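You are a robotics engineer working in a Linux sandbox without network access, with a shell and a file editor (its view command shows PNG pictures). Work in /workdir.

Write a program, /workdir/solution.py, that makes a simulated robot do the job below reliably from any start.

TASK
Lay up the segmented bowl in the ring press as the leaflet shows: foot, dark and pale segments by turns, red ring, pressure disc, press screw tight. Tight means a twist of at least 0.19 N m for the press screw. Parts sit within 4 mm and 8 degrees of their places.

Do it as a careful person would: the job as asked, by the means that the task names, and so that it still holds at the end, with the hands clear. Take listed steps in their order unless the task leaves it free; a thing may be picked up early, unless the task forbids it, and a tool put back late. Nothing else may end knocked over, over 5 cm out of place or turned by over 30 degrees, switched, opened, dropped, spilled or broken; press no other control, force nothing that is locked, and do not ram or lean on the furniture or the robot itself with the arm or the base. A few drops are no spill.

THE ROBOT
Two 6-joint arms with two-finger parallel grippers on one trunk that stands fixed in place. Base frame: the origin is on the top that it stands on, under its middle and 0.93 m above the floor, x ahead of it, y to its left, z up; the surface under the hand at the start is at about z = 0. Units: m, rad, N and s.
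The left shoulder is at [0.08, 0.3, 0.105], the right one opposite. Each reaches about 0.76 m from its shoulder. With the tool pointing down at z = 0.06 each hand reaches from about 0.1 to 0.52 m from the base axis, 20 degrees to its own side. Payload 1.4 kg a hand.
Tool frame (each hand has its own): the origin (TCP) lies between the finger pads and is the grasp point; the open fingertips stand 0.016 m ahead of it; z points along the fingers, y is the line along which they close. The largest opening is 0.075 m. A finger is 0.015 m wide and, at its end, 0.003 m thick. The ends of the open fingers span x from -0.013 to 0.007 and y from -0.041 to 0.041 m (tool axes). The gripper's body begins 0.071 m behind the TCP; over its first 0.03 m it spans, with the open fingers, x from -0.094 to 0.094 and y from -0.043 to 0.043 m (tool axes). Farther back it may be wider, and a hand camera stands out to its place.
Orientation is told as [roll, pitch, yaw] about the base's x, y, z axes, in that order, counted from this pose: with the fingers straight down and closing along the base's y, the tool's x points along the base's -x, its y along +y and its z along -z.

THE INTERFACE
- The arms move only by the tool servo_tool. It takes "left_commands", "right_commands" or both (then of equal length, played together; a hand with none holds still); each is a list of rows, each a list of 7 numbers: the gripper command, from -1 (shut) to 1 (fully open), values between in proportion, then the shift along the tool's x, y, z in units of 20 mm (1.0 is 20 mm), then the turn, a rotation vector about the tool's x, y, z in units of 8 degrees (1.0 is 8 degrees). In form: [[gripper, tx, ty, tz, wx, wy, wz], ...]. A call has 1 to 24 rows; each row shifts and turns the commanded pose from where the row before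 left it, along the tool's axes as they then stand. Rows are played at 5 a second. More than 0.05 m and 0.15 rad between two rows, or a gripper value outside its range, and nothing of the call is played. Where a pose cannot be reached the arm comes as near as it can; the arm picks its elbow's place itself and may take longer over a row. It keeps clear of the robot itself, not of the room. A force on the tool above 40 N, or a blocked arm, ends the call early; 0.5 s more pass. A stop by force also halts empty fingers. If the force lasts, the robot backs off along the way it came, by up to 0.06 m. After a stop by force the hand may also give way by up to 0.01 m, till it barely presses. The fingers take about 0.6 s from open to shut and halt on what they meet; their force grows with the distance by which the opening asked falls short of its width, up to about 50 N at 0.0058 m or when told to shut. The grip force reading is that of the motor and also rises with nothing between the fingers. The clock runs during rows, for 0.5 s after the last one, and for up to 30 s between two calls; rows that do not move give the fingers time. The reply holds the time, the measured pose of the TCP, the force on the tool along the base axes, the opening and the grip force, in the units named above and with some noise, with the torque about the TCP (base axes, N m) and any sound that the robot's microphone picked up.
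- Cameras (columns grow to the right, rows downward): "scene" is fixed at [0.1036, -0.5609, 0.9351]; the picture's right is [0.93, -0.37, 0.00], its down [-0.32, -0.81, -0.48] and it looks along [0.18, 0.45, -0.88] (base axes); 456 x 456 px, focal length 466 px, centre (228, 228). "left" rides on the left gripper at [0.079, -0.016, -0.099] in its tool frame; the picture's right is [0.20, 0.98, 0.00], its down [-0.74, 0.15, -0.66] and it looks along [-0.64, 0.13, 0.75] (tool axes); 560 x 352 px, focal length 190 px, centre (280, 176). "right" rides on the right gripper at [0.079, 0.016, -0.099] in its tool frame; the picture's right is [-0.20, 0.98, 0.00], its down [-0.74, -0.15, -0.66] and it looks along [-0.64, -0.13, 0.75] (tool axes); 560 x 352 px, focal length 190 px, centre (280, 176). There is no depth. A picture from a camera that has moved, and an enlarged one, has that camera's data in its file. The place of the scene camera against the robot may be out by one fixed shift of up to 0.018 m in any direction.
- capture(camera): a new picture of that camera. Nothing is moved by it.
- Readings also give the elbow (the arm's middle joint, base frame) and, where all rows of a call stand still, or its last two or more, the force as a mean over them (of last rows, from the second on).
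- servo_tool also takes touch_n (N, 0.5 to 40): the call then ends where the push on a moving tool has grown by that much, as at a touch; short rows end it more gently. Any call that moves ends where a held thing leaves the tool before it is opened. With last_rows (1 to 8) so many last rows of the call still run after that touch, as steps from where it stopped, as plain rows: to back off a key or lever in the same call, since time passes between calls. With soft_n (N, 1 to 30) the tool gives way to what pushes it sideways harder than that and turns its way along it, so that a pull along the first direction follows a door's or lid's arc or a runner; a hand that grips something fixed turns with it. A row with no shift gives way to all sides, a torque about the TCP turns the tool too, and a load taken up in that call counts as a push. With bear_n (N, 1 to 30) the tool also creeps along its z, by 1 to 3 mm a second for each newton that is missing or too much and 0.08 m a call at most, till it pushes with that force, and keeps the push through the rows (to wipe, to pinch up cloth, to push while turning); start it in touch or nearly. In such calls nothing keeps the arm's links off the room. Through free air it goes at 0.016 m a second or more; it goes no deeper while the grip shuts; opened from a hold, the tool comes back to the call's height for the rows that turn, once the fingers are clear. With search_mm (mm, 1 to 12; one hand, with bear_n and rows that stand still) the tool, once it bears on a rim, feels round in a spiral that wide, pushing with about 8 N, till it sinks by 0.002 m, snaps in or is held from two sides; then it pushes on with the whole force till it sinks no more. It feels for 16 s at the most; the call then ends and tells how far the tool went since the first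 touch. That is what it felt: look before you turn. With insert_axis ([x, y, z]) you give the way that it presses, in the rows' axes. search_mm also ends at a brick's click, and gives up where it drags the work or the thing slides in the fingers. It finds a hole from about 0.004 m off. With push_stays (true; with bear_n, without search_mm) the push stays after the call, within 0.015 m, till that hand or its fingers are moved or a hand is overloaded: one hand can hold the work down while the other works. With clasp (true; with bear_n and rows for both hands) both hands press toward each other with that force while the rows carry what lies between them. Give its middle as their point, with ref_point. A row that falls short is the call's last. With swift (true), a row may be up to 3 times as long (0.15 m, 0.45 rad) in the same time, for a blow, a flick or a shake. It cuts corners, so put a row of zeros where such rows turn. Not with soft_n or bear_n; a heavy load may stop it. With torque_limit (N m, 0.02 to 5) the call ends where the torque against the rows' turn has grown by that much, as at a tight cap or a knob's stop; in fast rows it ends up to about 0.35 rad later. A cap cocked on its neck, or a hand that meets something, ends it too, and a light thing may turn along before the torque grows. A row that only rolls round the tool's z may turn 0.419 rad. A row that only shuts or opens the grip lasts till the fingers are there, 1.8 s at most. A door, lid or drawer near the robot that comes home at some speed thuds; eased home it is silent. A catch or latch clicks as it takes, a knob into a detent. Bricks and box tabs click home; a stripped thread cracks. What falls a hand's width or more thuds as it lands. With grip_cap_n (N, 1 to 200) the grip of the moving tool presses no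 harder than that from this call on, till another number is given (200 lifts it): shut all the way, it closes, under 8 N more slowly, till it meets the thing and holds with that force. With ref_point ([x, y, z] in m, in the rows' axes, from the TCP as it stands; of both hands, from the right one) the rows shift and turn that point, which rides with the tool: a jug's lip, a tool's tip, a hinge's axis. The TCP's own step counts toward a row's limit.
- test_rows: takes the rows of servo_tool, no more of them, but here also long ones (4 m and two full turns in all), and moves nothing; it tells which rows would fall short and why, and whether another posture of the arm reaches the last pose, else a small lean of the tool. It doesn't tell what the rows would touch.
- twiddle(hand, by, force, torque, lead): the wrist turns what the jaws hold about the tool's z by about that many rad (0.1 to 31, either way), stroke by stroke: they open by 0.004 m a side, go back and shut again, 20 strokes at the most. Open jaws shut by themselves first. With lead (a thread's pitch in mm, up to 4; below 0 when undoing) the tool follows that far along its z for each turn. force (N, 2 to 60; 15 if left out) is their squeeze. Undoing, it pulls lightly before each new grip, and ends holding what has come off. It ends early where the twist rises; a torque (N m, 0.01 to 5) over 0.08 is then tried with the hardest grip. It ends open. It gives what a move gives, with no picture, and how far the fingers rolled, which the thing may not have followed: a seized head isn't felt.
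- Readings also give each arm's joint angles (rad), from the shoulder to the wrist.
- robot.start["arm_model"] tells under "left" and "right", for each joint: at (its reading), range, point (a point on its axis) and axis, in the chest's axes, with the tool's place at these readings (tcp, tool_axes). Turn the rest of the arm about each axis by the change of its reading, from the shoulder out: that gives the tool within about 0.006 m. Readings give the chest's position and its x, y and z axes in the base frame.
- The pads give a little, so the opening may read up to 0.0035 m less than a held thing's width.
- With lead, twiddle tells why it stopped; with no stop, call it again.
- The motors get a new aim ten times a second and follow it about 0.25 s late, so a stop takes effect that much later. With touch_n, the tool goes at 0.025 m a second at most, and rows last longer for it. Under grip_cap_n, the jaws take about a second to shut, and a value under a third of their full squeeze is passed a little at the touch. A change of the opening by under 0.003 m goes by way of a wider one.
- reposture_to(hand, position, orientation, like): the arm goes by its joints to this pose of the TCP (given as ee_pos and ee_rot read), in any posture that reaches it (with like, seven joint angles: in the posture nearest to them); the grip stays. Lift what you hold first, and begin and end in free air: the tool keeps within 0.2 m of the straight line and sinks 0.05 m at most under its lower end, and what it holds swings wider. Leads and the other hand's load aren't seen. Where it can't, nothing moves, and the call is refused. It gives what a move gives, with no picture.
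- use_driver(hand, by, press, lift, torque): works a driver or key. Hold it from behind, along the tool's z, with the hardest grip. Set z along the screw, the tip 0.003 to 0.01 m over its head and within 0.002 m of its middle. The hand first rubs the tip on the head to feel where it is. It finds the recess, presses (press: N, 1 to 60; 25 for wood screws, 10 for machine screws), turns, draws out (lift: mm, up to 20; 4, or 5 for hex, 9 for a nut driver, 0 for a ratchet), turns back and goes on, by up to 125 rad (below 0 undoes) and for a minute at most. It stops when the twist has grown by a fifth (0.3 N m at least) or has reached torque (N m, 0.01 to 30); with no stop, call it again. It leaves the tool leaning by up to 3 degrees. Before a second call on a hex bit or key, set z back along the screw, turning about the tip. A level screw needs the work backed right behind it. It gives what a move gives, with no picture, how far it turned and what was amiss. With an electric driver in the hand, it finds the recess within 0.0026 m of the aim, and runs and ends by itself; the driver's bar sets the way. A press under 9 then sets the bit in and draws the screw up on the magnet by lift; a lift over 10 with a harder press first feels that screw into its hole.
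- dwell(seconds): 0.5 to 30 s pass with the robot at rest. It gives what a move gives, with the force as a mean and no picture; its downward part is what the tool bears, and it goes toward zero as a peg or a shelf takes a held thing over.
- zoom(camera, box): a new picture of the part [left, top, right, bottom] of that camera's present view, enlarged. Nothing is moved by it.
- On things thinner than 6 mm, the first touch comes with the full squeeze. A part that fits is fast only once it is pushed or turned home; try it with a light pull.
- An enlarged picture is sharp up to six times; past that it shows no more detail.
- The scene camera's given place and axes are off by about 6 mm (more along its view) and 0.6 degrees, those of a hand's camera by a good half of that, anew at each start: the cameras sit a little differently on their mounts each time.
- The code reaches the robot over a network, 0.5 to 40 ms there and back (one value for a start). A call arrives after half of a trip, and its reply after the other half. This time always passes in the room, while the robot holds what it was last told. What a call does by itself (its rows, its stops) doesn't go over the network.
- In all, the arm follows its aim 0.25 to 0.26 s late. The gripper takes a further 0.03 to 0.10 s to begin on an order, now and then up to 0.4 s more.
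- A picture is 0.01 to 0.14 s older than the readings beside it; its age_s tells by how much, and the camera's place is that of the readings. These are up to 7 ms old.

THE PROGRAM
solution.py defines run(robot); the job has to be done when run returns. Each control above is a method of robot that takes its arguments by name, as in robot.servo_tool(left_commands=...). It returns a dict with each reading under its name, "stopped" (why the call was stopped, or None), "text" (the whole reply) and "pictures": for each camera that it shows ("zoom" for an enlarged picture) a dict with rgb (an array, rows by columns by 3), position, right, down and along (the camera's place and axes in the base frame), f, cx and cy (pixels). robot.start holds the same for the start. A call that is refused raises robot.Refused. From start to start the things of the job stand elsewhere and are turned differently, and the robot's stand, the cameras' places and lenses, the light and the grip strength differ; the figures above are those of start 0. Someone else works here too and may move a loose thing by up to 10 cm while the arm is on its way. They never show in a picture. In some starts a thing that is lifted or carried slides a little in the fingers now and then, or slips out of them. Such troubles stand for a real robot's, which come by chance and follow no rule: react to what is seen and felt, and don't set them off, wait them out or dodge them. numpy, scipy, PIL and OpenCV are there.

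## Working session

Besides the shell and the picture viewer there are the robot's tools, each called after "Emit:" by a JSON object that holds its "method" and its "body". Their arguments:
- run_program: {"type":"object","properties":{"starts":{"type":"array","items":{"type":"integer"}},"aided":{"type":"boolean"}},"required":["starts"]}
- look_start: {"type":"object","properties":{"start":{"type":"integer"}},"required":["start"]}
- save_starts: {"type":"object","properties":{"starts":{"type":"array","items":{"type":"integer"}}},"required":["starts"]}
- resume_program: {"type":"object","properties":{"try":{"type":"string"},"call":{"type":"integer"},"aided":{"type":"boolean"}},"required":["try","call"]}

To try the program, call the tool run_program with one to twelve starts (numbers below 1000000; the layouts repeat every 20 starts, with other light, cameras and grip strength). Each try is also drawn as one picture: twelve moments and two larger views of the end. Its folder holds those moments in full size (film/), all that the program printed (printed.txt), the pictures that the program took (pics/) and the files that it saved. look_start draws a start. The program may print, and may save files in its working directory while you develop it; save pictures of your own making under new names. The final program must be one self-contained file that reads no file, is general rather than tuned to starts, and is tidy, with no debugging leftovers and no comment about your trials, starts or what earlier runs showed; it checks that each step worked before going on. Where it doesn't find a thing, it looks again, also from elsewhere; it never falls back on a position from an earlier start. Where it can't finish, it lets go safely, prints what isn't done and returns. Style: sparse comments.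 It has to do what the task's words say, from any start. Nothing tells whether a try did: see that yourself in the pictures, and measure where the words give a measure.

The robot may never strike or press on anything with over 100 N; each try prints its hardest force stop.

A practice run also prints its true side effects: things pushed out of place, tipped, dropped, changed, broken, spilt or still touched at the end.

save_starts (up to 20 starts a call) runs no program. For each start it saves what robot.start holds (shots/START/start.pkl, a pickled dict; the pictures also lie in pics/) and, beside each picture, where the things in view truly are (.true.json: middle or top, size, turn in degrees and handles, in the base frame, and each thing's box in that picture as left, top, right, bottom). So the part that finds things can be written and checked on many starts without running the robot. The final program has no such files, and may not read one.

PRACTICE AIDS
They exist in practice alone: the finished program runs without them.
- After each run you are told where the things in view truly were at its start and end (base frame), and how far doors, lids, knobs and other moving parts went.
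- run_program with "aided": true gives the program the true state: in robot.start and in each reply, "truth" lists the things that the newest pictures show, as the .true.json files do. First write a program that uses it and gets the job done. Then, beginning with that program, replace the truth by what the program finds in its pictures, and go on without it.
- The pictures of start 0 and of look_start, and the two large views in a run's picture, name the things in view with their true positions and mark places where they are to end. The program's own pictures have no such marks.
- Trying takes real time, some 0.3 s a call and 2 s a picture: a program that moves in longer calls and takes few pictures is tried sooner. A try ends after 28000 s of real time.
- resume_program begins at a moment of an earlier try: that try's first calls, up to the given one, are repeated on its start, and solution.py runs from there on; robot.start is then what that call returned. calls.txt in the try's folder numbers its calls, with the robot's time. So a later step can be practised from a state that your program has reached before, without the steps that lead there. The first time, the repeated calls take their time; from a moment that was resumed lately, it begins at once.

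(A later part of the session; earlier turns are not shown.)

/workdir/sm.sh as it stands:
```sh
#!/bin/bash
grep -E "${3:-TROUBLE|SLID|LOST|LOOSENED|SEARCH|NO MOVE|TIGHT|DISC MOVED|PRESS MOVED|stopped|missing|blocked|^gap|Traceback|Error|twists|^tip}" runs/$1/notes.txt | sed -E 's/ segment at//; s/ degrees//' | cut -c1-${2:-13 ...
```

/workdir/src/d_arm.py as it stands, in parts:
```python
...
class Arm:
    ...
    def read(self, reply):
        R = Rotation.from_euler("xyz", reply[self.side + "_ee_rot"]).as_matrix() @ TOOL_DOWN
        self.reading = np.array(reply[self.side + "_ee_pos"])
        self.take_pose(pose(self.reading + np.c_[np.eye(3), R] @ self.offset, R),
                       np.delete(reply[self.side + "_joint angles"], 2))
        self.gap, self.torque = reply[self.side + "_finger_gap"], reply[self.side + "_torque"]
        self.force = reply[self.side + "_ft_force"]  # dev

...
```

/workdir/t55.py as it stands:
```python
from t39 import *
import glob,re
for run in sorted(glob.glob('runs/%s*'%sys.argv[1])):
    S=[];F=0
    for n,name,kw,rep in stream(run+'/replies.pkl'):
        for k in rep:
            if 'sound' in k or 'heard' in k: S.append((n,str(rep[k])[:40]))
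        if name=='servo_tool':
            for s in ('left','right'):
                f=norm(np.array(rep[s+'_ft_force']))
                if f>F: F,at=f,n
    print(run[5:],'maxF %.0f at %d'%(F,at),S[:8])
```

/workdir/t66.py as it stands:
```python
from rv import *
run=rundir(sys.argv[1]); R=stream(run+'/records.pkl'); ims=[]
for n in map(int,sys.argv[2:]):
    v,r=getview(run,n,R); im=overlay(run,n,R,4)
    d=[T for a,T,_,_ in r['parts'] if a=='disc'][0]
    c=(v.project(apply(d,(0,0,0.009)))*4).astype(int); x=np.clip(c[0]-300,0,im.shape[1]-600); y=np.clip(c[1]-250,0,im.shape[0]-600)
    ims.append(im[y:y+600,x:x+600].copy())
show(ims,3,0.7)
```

Emit:
{"method": "run_program", "body": {"starts": [62,1171,1176,1179,71,83,86,94,81,84,88,92]}}

```text
start 62: the program ran to its end; ended at 791 s after 782 calls; force stops 0; side effects: none; picture: runs/035_start62/film.png
truly, at the start (base frame, m): eight-sided bowl foot middle [0.44, 0.267, 0.018], turned 72.0 degrees; walnut bowl segment middle [0.216, 0.237, 0.025], turned 75.0 degrees; maple bowl segment middle [0.188, 0.329, 0.013], turned 138.0 degrees; walnut bowl segment middle [0.172, 0.413, 0.013], turned 124.0 degrees; maple bowl segment middle [0.355, 0.27, 0.025], turned 104.0 degrees; walnut bowl segment middle [0.347, 0.344, 0.025], turned 116.0 degrees; maple bowl segment middle [0.335, 0.415, 0.025], turned -90.0 degrees; walnut bowl segment middle [0.428, 0.355, 0.025], turned 165.0 degrees; maple bowl segment middle [0.401, 0.45, 0.025], turned -69.0 degrees; red bowl segment middle [0.195, -0.043, 0.019], turned -107.0 degrees; red bowl segment middle [0.292, -0.071, 0.025], turned -76.0 degrees; red bowl segment middle [0.265, -0.182, 0.025], turned 0.0 degrees; red bowl segment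 middle [0.178, -0.206, 0.017], turned -36.0 degrees; red bowl segment middle [0.358, -0.052, 0.025], turned 0.0 degrees; red bowl segment middle [0.358, -0.117, 0.025], turned 0.0 degrees; red bowl segment middle [0.358, -0.182, 0.025], turned 0.0 degrees
truly, at the end (base frame, m): maple bowl segment middle [0.392, 0.122, 0.054], turned -45.0 degrees; red bowl segment middle [0.413, 0.068, 0.079], turned -112.0 degrees; red bowl segment middle [0.381, 0.035, 0.079], turned -158.0 degrees; red bowl segment middle [0.306, 0.067, 0.079], turned 112.0 degrees; red bowl segment middle [0.305, 0.111, 0.079], turned 67.0 degrees; red bowl segment middle [0.413, 0.114, 0.079], turned -67.0 degrees; red bowl segment middle [0.381, 0.144, 0.079], turned -24.0 degrees; red bowl segment middle [0.337, 0.143, 0.079], turned 22.0 degrees; red bowl segment middle [0.337, 0.036, 0.079], turned 157.0 degrees; pressure disc middle [0.359, 0.089, 0.102], turned -69.0 degrees; press screw middle [0.36, 0.09, 0.093], turned 0.0 degrees; long cardboard box middle [0.39, -0.63, 0.1], turned -178.0 degrees; ring press middle [0.36, 0.09, 0.043], turned -90.0 degrees; bowl parts board middle [0.39, 0.09, 0.031], turned -90.0 degrees
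foot: the part has slipped out
The bowl is laid up and the press screw is tight.

start 1171: the program ran to its end; ended at 830 s after 820 calls; force stops 0; side effects: none; picture: runs/035_start1171/film.png
truly, at the start (base frame, m): eight-sided bowl foot middle [0.389, 0.128, 0.018], turned -100.0 degrees; walnut bowl segment middle [0.195, 0.175, 0.02], turned 41.0 degrees; maple bowl segment middle [0.265, 0.23, 0.025], turned -90.0 degrees; walnut bowl segment middle [0.244, 0.35, 0.025], turned 127.0 degrees; maple bowl segment middle [0.286, 0.149, 0.025], turned 82.0 degrees; walnut bowl segment middle [0.335, 0.23, 0.025], turned -90.0 degrees; maple bowl segment middle [0.347, 0.412, 0.013], turned -60.0 degrees; walnut bowl segment middle [0.421, 0.219, 0.025], turned 56.0 degrees; maple bowl segment middle [0.437, 0.361, 0.025], turned -25.0 degrees; red bowl segment middle [0.218, -0.056, 0.025], turned -24.0 degrees; red bowl segment middle [0.173, -0.184, 0.013], turned -39.0 degrees; red bowl segment middle [0.251, -0.253, 0.025], turned 125.0 degrees; red bowl segment middle [0.265, -0.347, 0.025], turned 0.0 degrees; red bowl segment middle [0.333, -0.153, 0.025], turned 37.0 degrees; red bowl segment middle [0.358, -0.217, 0.025], turned 0.0 degrees; red bowl segment middle [0.345, -0.276, 0.025], turned 157.0 degrees
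truly, at the end (base frame, m): maple bowl segment middle [0.392, 0.022, 0.054], turned -46.0 degrees; red bowl segment middle [0.413, 0.014, 0.079], turned -67.0 degrees; red bowl segment middle [0.413, -0.033, 0.079], turned -112.0 degrees; red bowl segment middle [0.381, 0.044, 0.079], turned -24.0 degrees; red bowl segment middle [0.337, -0.064, 0.079], turned 158.0 degrees; pressure disc middle [0.36, -0.011, 0.102], turned -67.0 degrees; press screw middle [0.36, -0.01, 0.093], turned -14.0 degrees; ring press middle [0.36, -0.01, 0.043], turned -90.0 degrees; long cardboard box middle [0.39, -0.73, 0.1], turned -178.0 degrees; bowl parts board middle [0.39, -0.01, 0.031], turned -90.0 degrees
pressure disc: the held part cannot be made out
pressure disc: the part has slipped out
The bowl is laid up and the press screw is tight.

start 1176: the program ran to its end; ended at 1323 s after 1433 calls; force stops 0; side effects: none; picture: runs/035_start1176/film.png
truly, at the start (base frame, m): eight-sided bowl foot middle [0.41, 0.147, 0.018], turned -90.0 degrees; walnut bowl segment middle [0.266, 0.13, 0.025], turned 99.0 degrees; maple bowl segment middle [0.223, 0.213, 0.025], turned 16.0 degrees; walnut bowl segment middle [0.256, 0.388, 0.017], turned -160.0 degrees; maple bowl segment middle [0.335, 0.145, 0.025], turned -90.0 degrees; walnut bowl segment middle [0.335, 0.23, 0.025], turned -90.0 degrees; maple bowl segment middle [0.36, 0.33, 0.025], turned 46.0 degrees; walnut bowl segment middle [0.405, 0.236, 0.025], turned -90.0 degrees; maple bowl segment middle [0.449, 0.379, 0.021], turned 56.0 degrees; red bowl segment middle [0.244, -0.242, 0.025], turned 105.0 degrees; red bowl segment middle [0.166, -0.278, 0.013], turned -178.0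 degrees; red bowl segment middle [0.185, -0.347, 0.013], turned 108.0 degrees; red bowl segment middle [0.358, -0.152, 0.025], turned 0.0 degrees; red bowl segment middle [0.356, -0.202, 0.025], turned -8.0 degrees; red bowl segment middle [0.358, -0.282, 0.025], turned 0.0 degrees; red bowl segment middle [0.346, -0.368, 0.025], turned -67.0 degrees
truly, at the end (base frame, m): red bowl segment middle [0.338, -0.064, 0.079], turned 159.0 degrees; red bowl segment middle [0.382, -0.065, 0.079], turned -156.0 degrees; red bowl segment middle [0.305, 0.01, 0.079], turned 68.0 degrees; red bowl segment middle [0.414, -0.033, 0.079], turned -112.0 degrees; red bowl segment middle [0.307, -0.034, 0.079], turned 113.0 degrees; pressure disc middle [0.361, -0.01, 0.102], turned 24.0 degrees; press screw middle [0.36, -0.01, 0.093], turned -123.0 degrees; ring press middle [0.36, -0.01, 0.043], turned -90.0 degrees; long cardboard box middle [0.39, -0.73, 0.1], turned -178.0 degrees; spare bar lamp middle [0.177, 0.717, 0.011], turned -172.0 degrees; bowl parts board middle [0.39, -0.01, 0.031], turned -90.0 degrees
walnut segment at 0 degrees: the part lies otherwise than thought
red segment at 157.5 degrees: the part lies otherwise than thought
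red segment at 157.5 degrees: the part has slipped out
tightening: the thread does not take
tightening: the thread does not take
pressure disc: the part is not where it was
The bowl is laid up and the press screw is tight.

start 1179: the program ran to its end; ended at 834 s after 865 calls; force stops 0; side effects: none; picture: runs/035_start1179/film.png
truly, at the start (base frame, m): eight-sided bowl foot middle [0.42, 0.261, 0.018], turned -75.0 degrees; walnut bowl segment middle [0.265, 0.245, 0.025], turned -90.0 degrees; maple bowl segment middle [0.229, 0.319, 0.025], turned -120.0 degrees; walnut bowl segment middle [0.222, 0.439, 0.025], turned -118.0 degrees; maple bowl segment middle [0.335, 0.245, 0.025], turned -90.0 degrees; walnut bowl segment middle [0.301, 0.316, 0.025], turned -143.0 degrees; maple bowl segment middle [0.375, 0.492, 0.017], turned 138.0 degrees; walnut bowl segment middle [0.405, 0.336, 0.025], turned -90.0 degrees; maple bowl segment middle [0.405, 0.42, 0.025], turned -90.0 degrees; red bowl segment middle [0.197, -0.039, 0.021], turned 143.0 degrees; red bowl segment middle [0.236, -0.125, 0.025], turned 16.0 degrees; red bowl segment middle [0.265, -0.182, 0.025], turned 0.0 degrees; red bowl segment middle [0.182, -0.21, 0.013], turned 50.0 degrees; red bowl segment middle [0.358, -0.052, 0.025], turned 0.0 degrees; red bowl segment middle [0.358, -0.117, 0.025], turned 0.0 degrees; red bowl segment middle [0.358, -0.182, 0.025], turned 0.0 degrees
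truly, at the end (base frame, m): maple bowl segment middle [0.328, 0.058, 0.054], turned 135.0 degrees; red bowl segment middle [0.382, 0.038, 0.079], turned -158.0 degrees; red bowl segment middle [0.336, 0.036, 0.079], turned 158.0 degrees; red bowl segment middle [0.382, 0.144, 0.079], turned -23.0 degrees; red bowl segment middle [0.307, 0.112, 0.079], turned 68.0 degrees; red bowl segment middle [0.415, 0.069, 0.079], turned -113.0 degrees; red bowl segment middle [0.338, 0.142, 0.079], turned 23.0 degrees; red bowl segment middle [0.306, 0.068, 0.079], turned 113.0 degrees; pressure disc middle [0.359, 0.089, 0.102], turned -51.0 degrees; press screw middle [0.36, 0.09, 0.093], turned -62.0 degrees; long cardboard box middle [0.39, -0.63, 0.1], turned -178.0 degrees; ring press middle [0.36, 0.09, 0.043], turned -90.0 degrees; bowl parts board middle [0.39, 0.09, 0.031], turned -90.0 degrees
red segment at 337.5 degrees: the part lies otherwise than thought
red segment at 157.5 degrees: the part is not where it was
The bowl is laid up and the press screw is tight.

start 71: the program ran to its end; ended at 777 s after 810 calls; force stops 0; side effects: none; picture: runs/035_start71/film.png
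truly, at the start (base frame, m): eight-sided bowl foot middle [0.389, 0.128, 0.018], turned -100.0 degrees; walnut bowl segment middle [0.195, 0.175, 0.02], turned 41.0 degrees; maple bowl segment middle [0.265, 0.23, 0.025], turned -90.0 degrees; walnut bowl segment middle [0.244, 0.35, 0.025], turned 127.0 degrees; maple bowl segment middle [0.286, 0.149, 0.025], turned 82.0 degrees; walnut bowl segment middle [0.335, 0.23, 0.025], turned -90.0 degrees; maple bowl segment middle [0.347, 0.412, 0.013], turned -60.0 degrees; walnut bowl segment middle [0.421, 0.219, 0.025], turned 56.0 degrees; maple bowl segment middle [0.437, 0.361, 0.025], turned -25.0 degrees; red bowl segment middle [0.218, -0.056, 0.025], turned -24.0 degrees; red bowl segment middle [0.251, -0.253, 0.025], turned 125.0 degrees; red bowl segment middle [0.265, -0.347, 0.025], turned 0.0 degrees; red bowl segment middle [0.333, -0.153, 0.025], turned 37.0 degrees; red bowl segment middle [0.358, -0.217, 0.025], turned 0.0 degrees; red bowl segment middle [0.345, -0.276, 0.025], turned 157.0 degrees; red bowl segment middle [0.328, -0.357, 0.025], turned 90.0 degrees
truly, at the end (base frame, m): maple bowl segment middle [0.392, 0.022, 0.054], turned -45.0 degrees; maple bowl segment middle [0.328, -0.042, 0.054], turned 135.0 degrees; red bowl segment middle [0.413, 0.013, 0.079], turned -69.0 degrees; red bowl segment middle [0.382, -0.063, 0.079], turned -157.0 degrees; red bowl segment middle [0.381, 0.043, 0.079], turned -23.0 degrees; red bowl segment middle [0.414, -0.031, 0.079], turned -114.0 degrees; pressure disc middle [0.36, -0.011, 0.102], turned -67.0 degrees; press screw middle [0.36, -0.01, 0.093], turned -23.0 degrees; long cardboard box middle [0.39, -0.73, 0.1], turned -178.0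 degrees; ring press middle [0.36, -0.01, 0.043], turned -90.0 degrees; spare bar lamp middle [0.177, 0.717, 0.011], turned -172.0 degrees; bowl parts board middle [0.39, -0.01, 0.031], turned -90.0 degrees
red segment at 292.5 degrees: the part lies otherwise than thought
The bowl is laid up and the press screw is tight.

start 83: the program ran to its end; ended at 896 s after 1188 calls; force stops 0; side effects: none; picture: runs/035_start83/film.png
truly, at the start (base frame, m): eight-sided bowl foot middle [0.41, 0.047, 0.018], turned -90.0 degrees; walnut bowl segment middle [0.211, 0.028, 0.025], turned -62.0 degrees; maple bowl segment middle [0.171, 0.137, 0.013], turned -75.0 degrees; walnut bowl segment middle [0.199, 0.22, 0.02], turned -82.0 degrees; maple bowl segment middle [0.335, 0.045, 0.025], turned -90.0 degrees; walnut bowl segment middle [0.339, 0.111, 0.025], turned 172.0 degrees; maple bowl segment middle [0.333, 0.263, 0.025], turned -161.0 degrees; walnut bowl segment middle [0.405, 0.136, 0.025], turned -90.0 degrees; maple bowl segment middle [0.405, 0.22, 0.025], turned -90.0 degrees; red bowl segment middle [0.18, -0.243, 0.017], turned -163.0 degrees; red bowl segment middle [0.265, -0.317, 0.025], turned 0.0 degrees; red bowl segment middle [0.28, -0.418, 0.025], turned -55.0 degrees; red bowl segment middle [0.358, -0.252, 0.025], turned 0.0 degrees; red bowl segment middle [0.358, -0.317, 0.025], turned 0.0 degrees; red bowl segment middle [0.358, -0.382, 0.025], turned 0.0 degrees; red bowl segment middle [0.32, -0.505, 0.019], turned -31.0 degrees
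truly, at the end (base frame, m): walnut bowl segment middle [0.36, -0.156, 0.054], turned -180.0 degrees; walnut bowl segment middle [0.359, -0.065, 0.054], turned 0.0 degrees; maple bowl segment middle [0.328, -0.143, 0.054], turned 135.0 degrees; maple bowl segment middle [0.327, -0.079, 0.054], turned 45.0 degrees; maple bowl segment middle [0.392, -0.077, 0.054], turned -45.0 degrees; red bowl segment middle [0.306, -0.088, 0.079], turned 68.0 degrees; red bowl segment middle [0.413, -0.086, 0.079], turned -68.0 degrees; red bowl segment middle [0.306, -0.132, 0.079], turned 113.0 degrees; red bowl segment middle [0.336, -0.164, 0.079], turned 158.0 degrees; red bowl segment middle [0.381, -0.056, 0.079], turned -23.0 degrees; red bowl segment middle [0.382, -0.163, 0.079], turned -157.0 degrees; red bowl segment middle [0.415, -0.13, 0.079], turned -113.0 degrees; red bowl segment middle [0.337, -0.057, 0.079], turned 22.0 degrees; pressure disc middle [0.36, -0.11, 0.102], turned -60.0 degrees; press screw middle [0.36, -0.11, 0.093], turned 119.0 degrees; ring press middle [0.36, -0.11, 0.043], turned -90.0 degrees
walnut segment at 90 degrees: the part lies otherwise than thought
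red segment at 157.5 degrees: the hand met something
press screw: the part is not where it was
The bowl is laid up and the press screw is tight.

start 86: the program ran to its end; ended at 754 s after 755 calls; force stops 0; side effects: none; picture: runs/035_start86/film.png
truly, at the start (base frame, m): eight-sided bowl foot middle [0.41, -0.053, 0.018], turned -90.0 degrees; walnut bowl segment middle [0.177, -0.095, 0.013], turned -120.0 degrees; maple bowl segment middle [0.201, 0.01, 0.022], turned 24.0 degrees; walnut bowl segment middle [0.188, 0.142, 0.013], turned 12.0 degrees; maple bowl segment middle [0.335, -0.055, 0.025], turned -90.0 degrees; walnut bowl segment middle [0.33, 0.012, 0.025], turned 44.0 degrees; maple bowl segment middle [0.335, 0.115, 0.025], turned -90.0 degrees; walnut bowl segment middle [0.405, 0.036, 0.025], turned -90.0 degrees; maple bowl segment middle [0.418, 0.148, 0.025], turned -163.0 degrees; red bowl segment middle [0.174, -0.386, 0.013], turned 121.0 degrees; red bowl segment middle [0.265, -0.417, 0.025], turned 0.0 degrees; red bowl segment middle [0.193, -0.491, 0.013], turned 88.0 degrees; red bowl segment middle [0.185, -0.594, 0.013], turned -100.0 degrees; red bowl segment middle [0.358, -0.352, 0.025], turned 0.0 degrees; red bowl segment middle [0.354, -0.409, 0.025], turned -28.0 degrees; red bowl segment middle [0.358, -0.482, 0.025], turned 0.0 degrees
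truly, at the end (base frame, m): walnut bowl segment middle [0.315, -0.211, 0.054], turned 90.0 degrees; maple bowl segment middle [0.328, -0.243, 0.054], turned 136.0 degrees; maple bowl segment middle [0.328, -0.178, 0.054], turned 46.0 degrees; red bowl segment middle [0.381, -0.263, 0.079], turned -158.0 degrees; red bowl segment middle [0.416, -0.23, 0.079], turned -113.0 degrees; red bowl segment middle [0.306, -0.232, 0.079], turned 113.0 degrees; red bowl segment middle [0.413, -0.186, 0.079], turned -68.0 degrees; red bowl segment middle [0.337, -0.157, 0.079], turned 22.0 degrees; red bowl segment middle [0.381, -0.156, 0.079], turned -23.0 degrees; red bowl segment middle [0.306, -0.188, 0.079], turned 68.0 degrees; red bowl segment middle [0.336, -0.264, 0.079], turned 158.0 degrees; pressure disc middle [0.359, -0.211, 0.102], turned -61.0 degrees; press screw middle [0.36, -0.21, 0.093], turned -172.0 degrees; ring press middle [0.36, -0.21, 0.043], turned -90.0 degrees; bowl parts board middle [0.39, -0.21, 0.031], turned -90.0 degrees
walnut segment at 0 degrees: the part is not where it was
The bowl is laid up and the press screw is tight.

start 94: the program ran to its end; ended at 961 s after 984 calls; force stops 0; side effects: none; picture: runs/035_start94/film.png
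truly, at the start (base frame, m): eight-sided bowl foot middle [0.41, 0.047, 0.018], turned -90.0 degrees; walnut bowl segment middle [0.238, 0.067, 0.025], turned -21.0 degrees; maple bowl segment middle [0.22, 0.128, 0.025], turned -176.0 degrees; walnut bowl segment middle [0.223, 0.228, 0.025], turned 60.0 degrees; maple bowl segment middle [0.335, 0.045, 0.025], turned -90.0 degrees; walnut bowl segment middle [0.335, 0.13, 0.025], turned -90.0 degrees; maple bowl segment middle [0.321, 0.303, 0.013], turned -34.0 degrees; walnut bowl segment middle [0.402, 0.155, 0.025], turned -153.0 degrees; maple bowl segment middle [0.424, 0.238, 0.025], turned 38.0 degrees; red bowl segment middle [0.199, -0.243, 0.021], turned -155.0 degrees; red bowl segment middle [0.231, -0.318, 0.025], turned -98.0 degrees; red bowl segment middle [0.178, -0.394, 0.013], turned -1.0 degrees; red bowl segment middle [0.358, -0.252, 0.025], turned 0.0 degrees; red bowl segment middle [0.358, -0.317, 0.025], turned 0.0 degrees; red bowl segment middle [0.347, -0.392, 0.025], turned -16.0 degrees; red bowl segment middle [0.332, -0.498, 0.02], turned -75.0 degrees
truly, at the end (base frame, m): maple bowl segment middle [0.328, -0.143, 0.054], turned 135.0 degrees; walnut bowl segment middle [0.36, -0.156, 0.054], turned 180.0 degrees; maple bowl segment middle [0.328, -0.078, 0.054], turned 45.0 degrees; red bowl segment middle [0.306, -0.09, 0.079], turned 67.0 degrees; red bowl segment middle [0.382, -0.165, 0.079], turned -157.0 degrees; red bowl segment middle [0.335, -0.057, 0.079], turned 22.0 degrees; red bowl segment middle [0.338, -0.164, 0.079], turned 158.0 degrees; red bowl segment middle [0.413, -0.088, 0.079], turned -68.0 degrees; red bowl segment middle [0.306, -0.134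, 0.079], turned 113.0 degrees; red bowl segment middle [0.413, -0.135, 0.079], turned -112.0 degrees; red bowl segment middle [0.379, -0.055, 0.079], turned -24.0 degrees; pressure disc middle [0.36, -0.111, 0.102], turned -39.0 degrees; press screw middle [0.36, -0.11, 0.093], turned 121.0 degrees; ring press middle [0.36, -0.11, 0.043], turned -90.0 degrees; bowl parts board middle [0.39, -0.11, 0.031], turned -90.0 degrees
press screw: no room for the fingers
The bowl is laid up and the press screw is tight.

start 81: the program ran to its end; ended at 902 s after 1060 calls; force stops 0; side effects: none; picture: runs/035_start81/film.png
truly, at the start (base frame, m): eight-sided bowl foot middle [0.41, 0.147, 0.018], turned -90.0 degrees; walnut bowl segment middle [0.177, 0.208, 0.013], turned 89.0 degrees; maple bowl segment middle [0.265, 0.23, 0.025], turned -90.0 degrees; walnut bowl segment middle [0.252, 0.342, 0.025], turned -89.0 degrees; maple bowl segment middle [0.335, 0.145, 0.025], turned -90.0 degrees; walnut bowl segment middle [0.328, 0.241, 0.025], turned 5.0 degrees; maple bowl segment middle [0.334, 0.295, 0.025], turned -172.0 degrees; walnut bowl segment middle [0.405, 0.236, 0.025], turned -90.0 degrees; maple bowl segment middle [0.426, 0.387, 0.013], turned -8.0 degrees; red bowl segment middle [0.215, -0.091, 0.025], turned 40.0 degrees; red bowl segment middle [0.269, -0.227, 0.025], turned 175.0 degrees; red bowl segment middle [0.176, -0.288, 0.017], turned -159.0 degrees; red bowl segment middle [0.23, -0.365, 0.025], turned -46.0 degrees; red bowl segment middle [0.358, -0.152, 0.025], turned 0.0 degrees; red bowl segment middle [0.358, -0.217, 0.025], turned 0.0 degrees; red bowl segment middle [0.358, -0.282, 0.025],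 turned 0.0 degrees
truly, at the end (base frame, m): red bowl segment middle [0.306, -0.033, 0.079], turned 113.0 degrees; red bowl segment middle [0.382, 0.044, 0.079], turned -23.0 degrees; red bowl segment middle [0.382, -0.063, 0.079], turned -157.0 degrees; red bowl segment middle [0.413, 0.013, 0.079], turned -68.0 degrees; pressure disc middle [0.359, -0.01, 0.102], turned -68.0 degrees; press screw middle [0.36, -0.01, 0.093], turned 158.0 degrees; long cardboard box middle [0.39, -0.73, 0.1], turned -178.0 degrees; ring press middle [0.36, -0.01, 0.043], turned -90.0 degrees; bowl parts board middle [0.39, -0.01, 0.031], turned -90.0 degrees
walnut segment at 0 degrees: the part cannot be laid as it is held
maple segment at 135 degrees: the part is not where it was
red segment at 157.5 degrees: the hand met something
The bowl is laid up and the press screw is tight.

start 84: the program ran to its end; ended at 933 s after 1012 calls; force stops 0; side effects: none; picture: runs/035_start84/film.png
truly, at the start (base frame, m): eight-sided bowl foot middle [0.436, 0.15, 0.018], turned 94.0 degrees; walnut bowl segment middle [0.191, 0.165, 0.018], turned -42.0 degrees; maple bowl segment middle [0.179, 0.249, 0.017], turned -77.0 degrees; walnut bowl segment middle [0.216, 0.392, 0.017], turned -2.0 degrees; maple bowl segment middle [0.352, 0.159, 0.025], turned 2.0 degrees; walnut bowl segment middle [0.337, 0.238, 0.025], turned 86.0 degrees; maple bowl segment middle [0.34, 0.379, 0.021], turned -68.0 degrees; walnut bowl segment middle [0.405, 0.236, 0.025], turned -90.0 degrees; maple bowl segment middle [0.443, 0.365, 0.025], turned -102.0 degrees; red bowl segment middle [0.254, -0.162, 0.025], turned -167.0 degrees; red bowl segment middle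 [0.183, -0.353, 0.016], turned -5.0 degrees; red bowl segment middle [0.251, -0.412, 0.013], turned 155.0 degrees; red bowl segment middle [0.338, -0.154, 0.025], turned 155.0 degrees; red bowl segment middle [0.358, -0.217, 0.025], turned 0.0 degrees; red bowl segment middle [0.344, -0.283, 0.025], turned 169.0 degrees; red bowl segment middle [0.385, -0.425, 0.013], turned -44.0 degrees
truly, at the end (base frame, m): red bowl segment middle [0.337, -0.064, 0.079], turned 158.0 degrees; red bowl segment middle [0.306, -0.034, 0.079], turned 113.0 degrees; red bowl segment middle [0.305, 0.01, 0.079], turned -112.0 degrees; red bowl segment middle [0.381, -0.064, 0.079], turned -157.0 degrees; red bowl segment middle [0.414, 0.012, 0.079], turned -67.0 degrees; red bowl segment middle [0.414, -0.032, 0.079], turned -112.0 degrees; pressure disc middle [0.359, -0.01, 0.102], turned -59.0 degrees; press screw middle [0.36, -0.01, 0.093], turned -23.0 degrees; ring press middle [0.36, -0.01, 0.043], turned -90.0 degrees; long cardboard box middle [0.39, -0.73, 0.1], turned -178.0 degrees; spare bar lamp middle [0.177, 0.717, 0.011], turned -172.0 degrees; bowl parts board middle [0.39, -0.01, 0.031], turned -90.0 degrees
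maple segment at 225 degrees: the part is not where it was
maple segment at 45 degrees: no room for the fingers
red segment at 157.5 degrees: the part lies otherwise than thought
The bowl is laid up and the press screw is tight.

start 88: the program ran to its end; ended at 800 s after 850 calls; force stops 0; side effects: none; picture: runs/035_start88/film.png
truly, at the start (base frame, m): eight-sided bowl foot middle [0.423, 0.151, 0.018], turned 139.0 degrees; walnut bowl segment middle [0.215, 0.145, 0.025], turned -90.0 degrees; maple bowl segment middle [0.19, 0.25, 0.025], turned -69.0 degrees; walnut bowl segment middle [0.187, 0.35, 0.025], turned 1.0 degrees; maple bowl segment middle [0.323, 0.132, 0.025], turned 152.0 degrees; walnut bowl segment middle [0.257, 0.243, 0.025], turned -14.0 degrees; maple bowl segment middle [0.279, 0.395, 0.013], turned 177.0 degrees; walnut bowl segment middle [0.355, 0.236, 0.025], turned -90.0 degrees; maple bowl segment middle [0.402, 0.395, 0.017], turned 14.0 degrees; red bowl segment middle [0.215, -0.152, 0.025], turned 0.0 degrees; red bowl segment middle [0.18, -0.211, 0.025], turned -156.0 degrees; red bowl segment middle [0.215, -0.282, 0.025], turned 0.0 degrees; red bowl segment middle [0.227, -0.418, 0.013], turned 13.0 degrees; red bowl segment middle [0.308, -0.152, 0.025], turned 0.0 degrees; red bowl segment middle [0.308, -0.217, 0.025], turned 0.0 degrees; red bowl segment middle [0.289, -0.285, 0.025], turned 96.0 degrees
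truly, at the end (base frame, m): maple bowl segment middle [0.342, 0.022, 0.054], turned -45.0 degrees; red bowl segment middle [0.364, 0.011, 0.079], turned -67.0 degrees; red bowl segment middle [0.363, -0.034, 0.079], turned -112.0 degrees; red bowl segment middle [0.256, 0.01, 0.079], turned 68.0 degrees; red bowl segment middle [0.331, 0.045, 0.079], turned -23.0 degrees; red bowl segment middle [0.286, 0.043, 0.079], turned 21.0 degrees; red bowl segment middle [0.288, -0.064, 0.079], turned 158.0 degrees; pressure disc middle [0.31, -0.01, 0.102], turned -44.0 degrees; press screw middle [0.31, -0.01, 0.093], turned -18.0 degrees; ring press middle [0.31, -0.01, 0.043], turned -90.0 degrees; long cardboard box middle [0.34, -0.73, 0.1], turned -178.0 degrees; bowl parts board middle [0.34, -0.01, 0.031], turned -90.0 degrees; spare bar lamp middle [0.127, 0.717, 0.011], turned -172.0 degrees
red segment at 202.5 degrees: the part is not where it was
The bowl is laid up and the press screw is tight.

start 92: the program ran to its end; ended at 897 s after 898 calls; force stops 0; side effects: none; picture: runs/035_start92/film.png
truly, at the start (base frame, m): eight-sided bowl foot middle [0.421, 0.083, 0.018], turned -87.0 degrees; walnut bowl segment middle [0.201, 0.105, 0.022], turned 29.0 degrees; maple bowl segment middle [0.265, 0.18, 0.025], turned -90.0 degrees; walnut bowl segment middle [0.304, 0.263, 0.025], turned -177.0 degrees; maple bowl segment middle [0.333, 0.081, 0.025], turned -53.0 degrees; walnut bowl segment middle [0.335, 0.18, 0.025], turned -90.0 degrees; maple bowl segment middle [0.326, 0.343, 0.013], turned 57.0 degrees; walnut bowl segment middle [0.385, 0.163, 0.025], turned 85.0 degrees; maple bowl segment middle [0.441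, 0.341, 0.013], turned -39.0 degrees; red bowl segment middle [0.265, -0.332, 0.025], turned 0.0 degrees; red bowl segment middle [0.174, -0.346, 0.016], turned 73.0 degrees; red bowl segment middle [0.358, -0.202, 0.025], turned 0.0 degrees; red bowl segment middle [0.332, -0.264, 0.025], turned 30.0 degrees; red bowl segment middle [0.358, -0.332, 0.025], turned 0.0 degrees; red bowl segment middle [0.358, -0.397, 0.025], turned 0.0 degrees; pressure disc middle [0.493, -0.27, 0.029], turned -90.0 degrees
truly, at the end (base frame, m): walnut bowl segment middle [0.361, -0.106, 0.054], turned 180.0 degrees; maple bowl segment middle [0.328, -0.093, 0.054], turned 135.0 degrees; maple bowl segment middle [0.392, -0.028, 0.054], turned -45.0 degrees; red bowl segment middle [0.306, -0.084, 0.079], turned 112.0 degrees; red bowl segment middle [0.338, -0.115, 0.079], turned 157.0 degrees; red bowl segment middle [0.414, -0.082, 0.079], turned -112.0 degrees; red bowl segment middle [0.306, -0.04, 0.079], turned 67.0 degrees; red bowl segment middle [0.38, -0.006, 0.079], turned -23.0 degrees; red bowl segment middle [0.382, -0.115, 0.079], turned -158.0 degrees; red bowl segment middle [0.413, -0.035, 0.079], turned -68.0 degrees; red bowl segment middle [0.336, -0.008, 0.079], turned 23.0 degrees; pressure disc middle [0.36, -0.06, 0.102], turned -44.0 degrees; press screw middle [0.36, -0.06, 0.093], turned -24.0 degrees; ring press middle [0.36, -0.06, 0.043], turned -90.0 degrees; spare bar lamp middle [0.177, 0.667, 0.011], turned -172.0 degrees; bowl parts board middle [0.39, -0.06, 0.031], turned -90.0 degrees
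maple segment at 225 degrees: the part lies otherwise than thought
red segment at 337.5 degrees: the part has slipped out
red segment at 112.5 degrees: the part has slipped out
The bowl is laid up and the press screw is tight.
```

```bash
cd /workdir; cp -r src src_v7; ./sm.sh 035_start1176 130 'TROUBLE|LOST|LOOSENED|SEARCH|NO MOVE|DISC MOVED|PRESS MOVED|stopped|missing|blocked|^gap|twists|^tip|^stroke|MOVE.*(screw|disc)'; python t55.py 035 | cut -c1-170
```

```text
press [349.3 -17.4 42.0 0.0 0.0 -1.5] missing () 20
TROUBLE 217 the part lies otherwise than thought
TROUBLE 667 the part lies otherwise than thought
stopped right stopped in row 15 (right hand): the held thing left the tool; the comm ()
TROUBLE 768 the part has slipped out
LOST red [158.8 -280.7 45.6 0.4 -13.4 -173.6]
MOVE 580 803 pressure disc right [463.8 -210.3 36.6 -0.5 0.1 -0.2] 10 1.28 False
MOVE 604 829 press screw left [465.1 153.7 32.2 95.7 1.9 -94.7] 418 4.87 [256.5 136.4 35.3 92.8 0.0 -97.5]
MOVE 626 848 press screw left [256.8 137.6 33.2 92.8 -0.5 -97.3] 133 2.99 False
tip [4.0 -0.8 -9.8 -0.3 -1.0 -0.4]
tip [1.7 -0.6 -2.5 -0.9 -1.2 -0.2]
stroke 120 8.4 (0.02 -0.05 -0.01) 0.042
stroke 123 8.86 (0.04 0 0.04) 0.0426
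stroke 120 8.37 (-0.02 -0.04 0.02) 0.0424
stroke 117 8.79 (0.1 0.01 0) 0.0424
stroke 123 8.92 (0.08 -0.06 0.03) 0.0425
stroke 121 8.44 (0.05 0.01 0.04) 0.0423
TROUBLE 928 the thread does not take
LOOSENED pressure disc 1.29
MOVE 765 955 pressure disc right [349.2 -22.8 109.4 -0.6 0.8 27.4] 3 3.46 False
MOVE 787 981 press screw left [378.2 249.8 31.1 12.4 76.2 35.1] 514 4.79 [303.6 223.5 35.3 -22.4 83.5 74.1]
MOVE 813 1002 press screw left [304.3 223.0 39.7 -22.3 83.5 74.1] 127 3.39 False
tip [-2.4 1.3 -7.1 0.4 0.7 -0.4]
tip [-0.2 1.1 -3.3 0.4 -0.5 3.9]
stroke 78.4 8.42 (0.05 0 0.01) 0.0426
stroke 67.9 8.46 (-0.01 0 0) 0.0423
stroke 116 8.3 (0.04 -0.05 0.03) 0.0423
stroke 123 8.79 (0.05 -0.01 0.04) 0.0426
stroke 121 8.36 (-0.02 -0.04 0.07) 0.0423
stroke 121 8.89 (0.04 0 0.04) 0.0423
TROUBLE 1101 the thread does not take
LOOSENED pressure disc 1.03
MOVE 954 1129 pressure disc right [349.5 -21.6 109.4 -0.4 0.8 42.4] 164 5.48 False
TROUBLE 1137 the part is not where it was
LOOSENED red 337.5 433
LOOSENED red 22.5 433
MOVE 1.06e+03 1228 pressure disc right [367.1 -191.8 37.3 0.0 -0.0 0.2] 17 7.02 False
MOVE 1.09e+03 1253 press screw left [299.3 210.3 27.2 -19.8 82.3 72.0] 139 3.07 False
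tip [1.9 0.3 -9.7 -0.1 -0.7 -0.5]
tip [2.1 -1.3 -3.5 -0.5 -0.7 -0.6]
stroke 105 8.35 (-0.35 0.04 0.11) 0.0424
stroke 122 8 (-0.29 0.56 0.07) 0.0423
stroke 120 7.44 (0.01 0.48 0.07) 0.0421
stroke 123 6.9 (-0.27 0.47 0.08) 0.0426
stroke 121 6.42 (-0.48 0.38 0.07) 0.0421
stroke 123 5.9 (-0.28 0.5 0.07) 0.0423
stroke 121 5.43 (0.02 0.72 0.09) 0.0423
stroke 123 4.94 (-0.23 0.64 0.07) 0.0425
stroke 122 4.42 (-0.18 0.75 0.06) 0.0422
stroke 122 3.93 (0.08 0.91 0.07) 0.0423
stroke 123 3.41 (0.1 0.74 0.05) 0.0423
stroke 123 2.86 (0.24 0.51 0.08) 0.0423
stroke 122 2.34 (0.03 1.06 0.12) 0.0423
stroke 123 1.76 (-0.1 0.65 0.03) 0.0423
stroke 121 1.37 (-0.08 0.62 0.05) 0.0425
stroke 123 0.79 (-0.29 0.54 0.11) 0.0424
stopped left stopped in row 5 (left hand): the torque grew by the amount asked; the ()
stroke 122 0.311 (-0.1 -0.12 -0.15) 0.042
twists (0.24 0.23 0.27 0.33 0.35 0.39 0.42 0.49 0.49 0.59)
035_start1171 maxF 5 at 517 []
035_start1176 maxF 16 at 934 []
035_start1179 maxF 6 at 452 []
035_start62 maxF 6 at 595 []
035_start71 maxF 6 at 805 []
035_start81 maxF 6 at 589 []
035_start83 maxF 9 at 1086 []
035_start84 maxF 7 at 411 []
035_start86 maxF 5 at 480 []
035_start88 maxF 11 at 363 []
035_start92 maxF 7 at 798 []
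035_start94 maxF 8 at 825 []
```

```bash
cd /workdir; sed -n '/MOVE 580 803/,/MOVE 787 981/p' runs/035_start1176/notes.txt | grep -vE "laid .*(red|maple|walnut)|CHECK|^route|^SLID|   tries|found|gone|^near|^grasp|^in hand|^hold" | cut -c1-115 | awk '!/^(knob|disc)/ || NR%1==0' | head -100
```

```text
MOVE 580 803 pressure disc right [463.8 -210.3 36.6 -0.5 0.1 -0.2] 10 1.28 False
press 816 (0.614 0.919 296)
press off [-0.3 0.5 -0.2 0.3 0.1 0.1]
press 818 (0.596 0.919 422)
press off [0.8 -0.3 0.2 0.2 -0.0 -0.1]
steer [-0.7 -0.7 -2.0 -0.3 0.4 -0.1]
press 820 (0.592 0.931 419)
press off [0.2 -0.1 0.2 -0.1 0.0 -0.1]
steer [-0.7 -0.3 -1.4 -0.2 0.3 -0.1]
press 823 (0.619 0.94 415)
press off [-0.4 0.0 -0.2 0.0 -0.0 -0.0]
seat [0.7 0.1 -0.1 -0.1 0.1 -0.2] (1.3 1.3 1.7)
press 827 (0.668 0.966 58)
press off [-0.1 -0.7 0.0 0.0 -0.3 -0.4]
   laid 827 pressure disc 0.68 177 (1.2 0.0403 -0.824) (-0.145 0.577 0)
press 829 (0.559 0.822 213)
press off [-0.6 0.4 0.6 0.2 -0.2 0.2]
   laid 829 pressure disc 0.676 165 (0.722 -0.0542 -0.694) (-0.0893 0.453 0)
MOVE 604 829 press screw left [465.1 153.7 32.2 95.7 1.9 -94.7] 418 4.87 [256.5 136.4 35.3 92.8 0.0 -97.5]
set down [-2.7 0.8 -0.1 -0.0 -0.1 -0.1]
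MOVE 626 848 press screw left [256.8 137.6 33.2 92.8 -0.5 -97.3] 133 2.99 False
disc 863 0.703 0.938 113 [0.3 -0.8 0.9 0.0 -0.5 0.0]
disc 865 0.7 0.9 120 [-0.2 -0.2 0.0 -0.1 -0.1 -0.0]
steer [-0.4 0.6 -2.0 0.4 0.8 -0.2]
disc 866 0.699 0.908 120 [-0.4 -0.2 -0.1 -0.0 -0.0 -0.0]
steer [-0.3 0.6 -2.0 0.5 0.8 -0.3]
disc 868 0.71 0.911 135 [-0.9 0.1 0.0 0.0 0.0 0.0]
tip [4.0 -0.8 -9.8 -0.3 -1.0 -0.4]
disc 870 0.734 0.972 145 [-0.6 0.6 -0.0 0.0 0.1 -0.0]
steer [0.6 0.1 4.0 0.3 0.4 0.6]
disc 873 0.724 0.952 147 [-0.7 -0.3 -0.1 0.0 0.0 -0.0]
steer [-1.1 0.4 1.4 1.0 0.9 0.2]
disc 877 0.728 0.954 153 [0.3 -2.1 -0.1 -0.0 0.0 0.0]
tip [1.7 -0.6 -2.5 -0.9 -1.2 -0.2]
disc 882 0.726 0.963 136 [-2.7 -0.0 -0.3 0.0 -0.1 -0.1]
knob 882 0.481 0.858 [0.1 0.7 104.8 0.3 0.1 -42.0]
stroke 120 8.4 (0.02 -0.05 -0.01) 0.042
disc 891 0.71 0.966 148 [1.4 -2.7 -0.4 -0.0 -0.1 0.0]
knob 891 0.473 0.833 [-0.8 -0.3 105.3 0.3 -1.4 -161.3]
stroke 123 8.86 (0.04 0 0.04) 0.0426
disc 899 0.7 0.959 145 [-0.4 1.5 0.1 0.1 -0.1 0.1]
knob 899 0.458 0.831 [0.9 -0.4 104.8 -0.4 -0.2 72.8]
stroke 120 8.37 (-0.02 -0.04 0.02) 0.0424
disc 906 0.719 0.944 142 [-0.7 -2.0 -0.2 -0.2 0.1 -0.0]
knob 906 0.493 0.795 [-0.0 0.7 105.2 -0.9 0.1 -44.1]
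stroke 117 8.79 (0.1 0.01 0) 0.0424
disc 914 0.715 0.93 143 [0.2 1.2 0.4 0.2 -0.1 0.1]
knob 914 0.505 0.847 [-1.2 -0.9 105.3 0.8 -0.6 -160.8]
stroke 123 8.92 (0.08 -0.06 0.03) 0.0425
disc 921 0.702 0.939 147 [-0.2 1.2 0.3 -0.1 -0.0 0.1]
knob 921 0.484 0.828 [0.8 1.2 104.8 -1.3 0.5 74.4]
stroke 121 8.44 (0.05 0.01 0.04) 0.0423
disc 927 0.71 0.952 126 [0.1 -0.9 -0.1 0.2 -0.1 -0.1]
knob 927 0.502 0.777 [-2.2 0.6 105.5 -0.4 -0.9 -43.7]
TROUBLE 928 the thread does not take
TIGHT route 0.3 -0.0177 (0.0172 0.00616)
set down [-14.8 2.2 0.5 -0.5 3.0 2.4]
TIGHT route 0.3 -0.0117 (0.00362 0.03)
press 943 (0.567 0.806 206)
press off [-0.3 -0.9 0.4 0.6 0.4 0.3]
   laid 943 pressure disc 0.541 150 (-2.68 -4.08 -1.13) (-0.796 0.545 0)
press 946 (0.578 0.841 207)
press off [0.4 -0.5 -0.0 0.3 0.2 -0.0]
   laid 946 pressure disc 0.605 164 (-2.72 -4.18 -0.483) (-0.549 0.239 0)
press 949 (0.569 0.825 217)
press off [-0.5 0.4 -0.1 0.1 -0.2 0.2]
   laid 949 pressure disc 0.69 156 (-2.46 -4.49 -0.696) (-0.0616 0.498 0)
press 952 (0.516 0.791 253)
press off [-1.4 0.5 0.1 0.1 -0.1 0.1]
   laid 952 pressure disc 0.731 182 (-2.58 -4.54 -0.738) (-0.0185 0.384 0)
press 955 (0.547 0.762 227)
press off [0.5 -1.5 0.0 0.3 -0.3 -0.0]
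   laid 955 pressure disc 0.557 153 (-2.65 -4.67 -0.632) (-0.358 0.933 0)
LOOSENED pressure disc 1.29
MOVE 765 955 pressure disc right [349.2 -22.8 109.4 -0.6 0.8 27.4] 3 3.46 False
press 967 (0.613 0.927 315)
press off [-0.8 0.8 0.7 -0.1 0.1 0.2]
press 969 (0.594 0.922 424)
press off [0.5 0.1 0.3 -0.0 -0.3 -0.0]
steer [-1.0 -0.8 -2.4 0.0 0.7 -0.1]
press 973 (0.595 0.923 413)
press off [0.1 -0.1 0.0 0.1 0.1 -0.1]
steer [0.4 0.1 0.6 -0.0 -0.1 -0.0]
press 975 (0.595 0.907 429)
press off [0.1 -0.4 -0.2 -0.0 -0.0 -0.0]
seat [0.5 0.1 0.2 -0.1 -0.1 0.0] (1.6 0.7 -0.6)
press 979 (0.642 0.959 74)
press off [0.9 -1.0 -0.3 0.2 0.3 -0.1]
   laid 979 pressure disc 0.677 178 (0.249 0.592 -0.813) (-0.107 0.18 0)
press 981 (0.56 0.805 220)
press off [-0.4 0.1 0.2 0.1 -0.3 0.2]
   laid 981 pressure disc 0.688 161 (0.574 0.33 -0.748) (0.0597 0.485 0)
MOVE 787 981 press screw left [378.2 249.8 31.1 12.4 76.2 35.1] 514 4.79 [303.6 223.5 35.3 -22.4 83.5 74.1]
```

```bash
cd /workdir; grep -l "does not take" runs/*/notes.txt; cat > t67.py <<'EOF'
import glob,re,numpy as np
np.set_printoptions(precision=1,suppress=True)
num=lambda s:[float(x) for x in re.findall(r'-?\d+\.?\d*(?:e[-+]\d+)?',s[s.index('['):])]
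for run in sorted(glob.glob('runs/02[345]_*')+glob.glob('runs/035_*')):
    L=open(run+'/notes.txt').read().split('\n')
    st=[i for i,l in enumerate(L) if l.startswith('MOVE') and 'press screw' in l and l.endswith('False')]
    for a in st:
        b=next((i for i in range(a+1,len(L)) if L[i].startswith(('stroke','MOVE'))),len(L))
        tips=[i for i in range(a,b) if L[i].startswith('tip')]
        if not tips or not L[b].startswith('stroke'): continue
        first=next(i for i in tips if num(L[i])[2]<-4)
        i0=max(i for i in range(a,first) if L[i].startswith('disc'))
        D=np.array([num(L[i])[:2] for i in range(i0,b) if L[i].startswith('disc')])
        print(run[5:],L[a].split(']')[1].split()[0].rjust(4),'hub',np.array(num(L[first])[:3]),'bush',np.array(num(L[tips[-1]])[:3]),'drag',D[:-1].sum(0),D[-1],len(tips),'MOVED'*any('DISC MOVED' in l for l in L[a:b]))
EOF
python t67.py; python t66.py 035_start1176 865 868 870 873 877 882
```

```text
runs/024_start59/notes.txt
runs/035_start1176/notes.txt
023_start22    1 hub [-1.7 -0.  -7.3] bush [ 0.2  0.2 -3.7] drag [0.9 1.1] [-1.7 -0.1] 2 
023_start23  133 hub [ 1.4  0.5 -6.6] bush [ 1.1  0.9 -3.5] drag [-2.9  1.1] [0.6 1.3] 2 
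023_start26  133 hub [ 0.7 -1.  -6.7] bush [ 0.5 -0.5 -3.3] drag [0.1 0.1] [-0.5  0.2] 2 
023_start27  121 hub [ 2.8 -1.7 -8.4] bush [ 0.2 -0.  -3.3] drag [1.1 0.6] [-2.   0.4] 2 
023_start29  121 hub [ 1.2 -1.9 -6.4] bush [ 0.9 -0.2 -3.3] drag [-1.9  0.3] [-0.5  0.4] 2 
023_start30  121 hub [ 0.3 -0.5 -6.9] bush [ 0.3  0.8 -3.2] drag [-1.6 -0. ] [-1.5 -0. ] 2 
023_start31  121 hub [ 0.7  0.4 -4.9] bush [ 0.4 -0.  -3.3] drag [-1.8 -0.2] [0.7 1.1] 2 
023_start33  121 hub [ 1.5 -0.8 -9.5] bush [ 1.  -1.1 -3.3] drag [-0.7  1.2] [-1.4 -0.1] 2 
023_start36  133 hub [ 2.2 -0.1 -8.1] bush [-3.2  1.  -2.9] drag [2.6 0.3] [-1.   0.8] 2 
023_start37  121 hub [ 0.  -0.1 -6.4] bush [ 0.5 -1.5 -3.4] drag [ 0.  -4.7] [-0.2  1.3] 2 MOVED
024_start44  121 hub [-0.5  0.6 -6. ] bush [-1.8  0.2 -3.2] drag [4.1 0.6] [-2.3 -0.5] 2 
024_start45    1 hub [-0.  -0.5 -6.4] bush [ 1.1 -0.5 -3.3] drag [-0.7 -0.2] [0.2 1. ] 2 
024_start48  121 hub [ 1.8 -1.4 -6.9] bush [-0.4  0.  -3.3] drag [0.4 0.5] [-0.4  0.4] 2 
024_start49  121 hub [ 0.8 -1.1 -7.7] bush [ 0.6  0.1 -3.4] drag [-0.1 -0. ] [-2.6  0.9] 2 
024_start50   73 hub [-0.9 -0.5 -8. ] bush [-0.2 -0.2 -3.5] drag [ 1.3 -0.2] [-1.5  0.5] 2 
024_start52    1 hub [ 0.7  0.8 -7. ] bush [ 1.2  0.8 -3.3] drag [-1.2 -0. ] [-0.5  0.5] 2 
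024_start54   13 hub [ 2.3  1.8 -7.4] bush [-0.9 -1.2 -3.2] drag [-0.1 -1.3] [-2.5  1.2] 2 
024_start55   73 hub [-1.3  0.2 -7.3] bush [-1.5  0.7 -3.3] drag [2.1 2.6] [-1.6 -0.4] 2 
024_start56  133 hub [-0.2 -0.3 -7.3] bush [ 0.7  0.4 -3.3] drag [0.9 0.2] [-0.4  0.9] 2 
024_start57  121 hub [ 1.2  0.2 -8.5] bush [ 0.1  0.4 -3.3] drag [ 0.4 -0.1] [-1.4  0.2] 2 
024_start58  133 hub [ 0.6 -0.3 -7. ] bush [ 0.3 -0.5 -3.3] drag [-0.1 -0.7] [-0.3 -1.3] 2 
024_start59    1 hub [-6.1  0.4 -5.9] bush [-1.5 -1.  -3.3] drag [-2.4 -8.6] [-0.5 -0.2] 5 MOVED
024_start59  139 hub [ 1.2 -1.  -5.2] bush [ 0.8  0.1 -3.4] drag [ 1.4 -0.3] [-1.   0.5] 2 
025_start60  121 hub [ 0.7 -0.9 -7.5] bush [ 0.8 -0.1 -3.5] drag [1.3 0.1] [-1.8 -0.4] 2 
025_start61    1 hub [ 0.7 -0.4 -6.5] bush [ 0.2 -0.2 -3.5] drag [1.8 0.2] [-1.6  0.2] 2 
025_start63  133 hub [ 0.5 -0.3 -7.7] bush [ 0.1  0.1 -3.4] drag [ 0.  -0.1] [-0.8  2.6] 2 
025_start64  121 hub [ 0.8 -1.7 -6.5] bush [ 0.4  0.1 -3.3] drag [2.3 1.6] [-0.8 -1.6] 2 MOVED
025_start66  133 hub [ 0.9 -0.2 -7.1] bush [-0.4 -0.3 -3.3] drag [0.5 0.3] [-0.3  0.7] 2 
025_start67   97 hub [ 0.2 -0.3 -6.5] bush [-0.  -0.1 -3.1] drag [-1.7 -0.3] [-1.6  0.2] 2 
025_start71  133 hub [ 0.4 -0.8 -6.8] bush [ 0.7 -0.2 -3.9] drag [1.1 1.5] [-1.5  0.1] 2 
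025_start73  121 hub [ 0.7 -1.7 -7.4] bush [ 0.4 -0.4 -3.4] drag [0.1 0.6] [-1.4 -0.1] 2 
025_start74  139 hub [-5.   0.8 -9.7] bush [ 0.   0.2 -3.7] drag [-0.1  0. ] [-0.4 -0.2] 2 
025_start76  133 hub [ 2.7 -1.  -8.7] bush [ 0.1 -0.4 -3.4] drag [0.4 0.3] [-0.5  0.9] 2 
025_start79  121 hub [-0.7  0.9 -7.8] bush [-0.2 -1.2 -3.4] drag [-1.1  0.3] [-0.5  0.2] 2 
035_start1171  121 hub [ 0.8 -1.3 -7.3] bush [ 0.3 -0.3 -3.4] drag [0.1 0.6] [-0.2  0.2] 2 
035_start1176  133 hub [ 4.  -0.8 -9.8] bush [ 1.7 -0.6 -2.5] drag [-1.9 -1.7] [-2.7 -0. ] 2 
035_start1176  127 hub [-2.4  1.3 -7.1] bush [-0.2  1.1 -3.3] drag [ 0.4 -2.4] [-0.8 -0.7] 2 
035_start1176  139 hub [ 1.9  0.3 -9.7] bush [ 2.1 -1.3 -3.5] drag [-0.7  1.3] [0.6 0.1] 2 
035_start1179    1 hub [-0.   0.7 -5.9] bush [ 0.1 -0.1 -3.5] drag [-1.2 -0.9] [0.8 0. ] 2 
035_start62  121 hub [-0.2  0.1 -7.6] bush [-2.4  1.3 -2.9] drag [1.5 1.2] [-1.3 -0. ] 2 
035_start71  121 hub [ 2.1 -2.1 -7.5] bush [ 0.5 -2.1 -3.8] drag [2.3 1.2] [-1.6 -0.2] 4 
035_start81    1 hub [ 1.5  0.3 -8.3] bush [ 1.4 -1.1 -3.4] drag [1.9 1.6] [-1.2  0.3] 2 
035_start83  133 hub [ 1.7 -1.1 -6.7] bush [ 0.4 -1.6 -4.1] drag [1.8 0.7] [-2.4  0.4] 2 
035_start84  121 hub [ 0.2 -0.6 -7.4] bush [-2.  -0.8 -3.3] drag [3.9 1.4] [-1.6 -0.2] 2 
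035_start86  133 hub [ 0.3 -0.6 -8.7] bush [ 0.2 -0.6 -3.3] drag [ 0.1 -0.2] [-0.3 -0.1] 2 
035_start88  121 hub [ 0.9  0.2 -7.7] bush [ 0.4  0.7 -3.2] drag [-0.6  0.1] [-1.   0.1] 2 
035_start92   97 hub [-0.5 -1.1 -7.1] bush [ 1.1 -0.6 -3.1] drag [1.  1.8] [-1.7 -0.2] 2 MOVED
035_start94   13 hub [ 0.7  1.2 -7.1] bush [-0.3  0.2 -3.6] drag [-1.4  0.7] [-0.4  0.9] 3 
```

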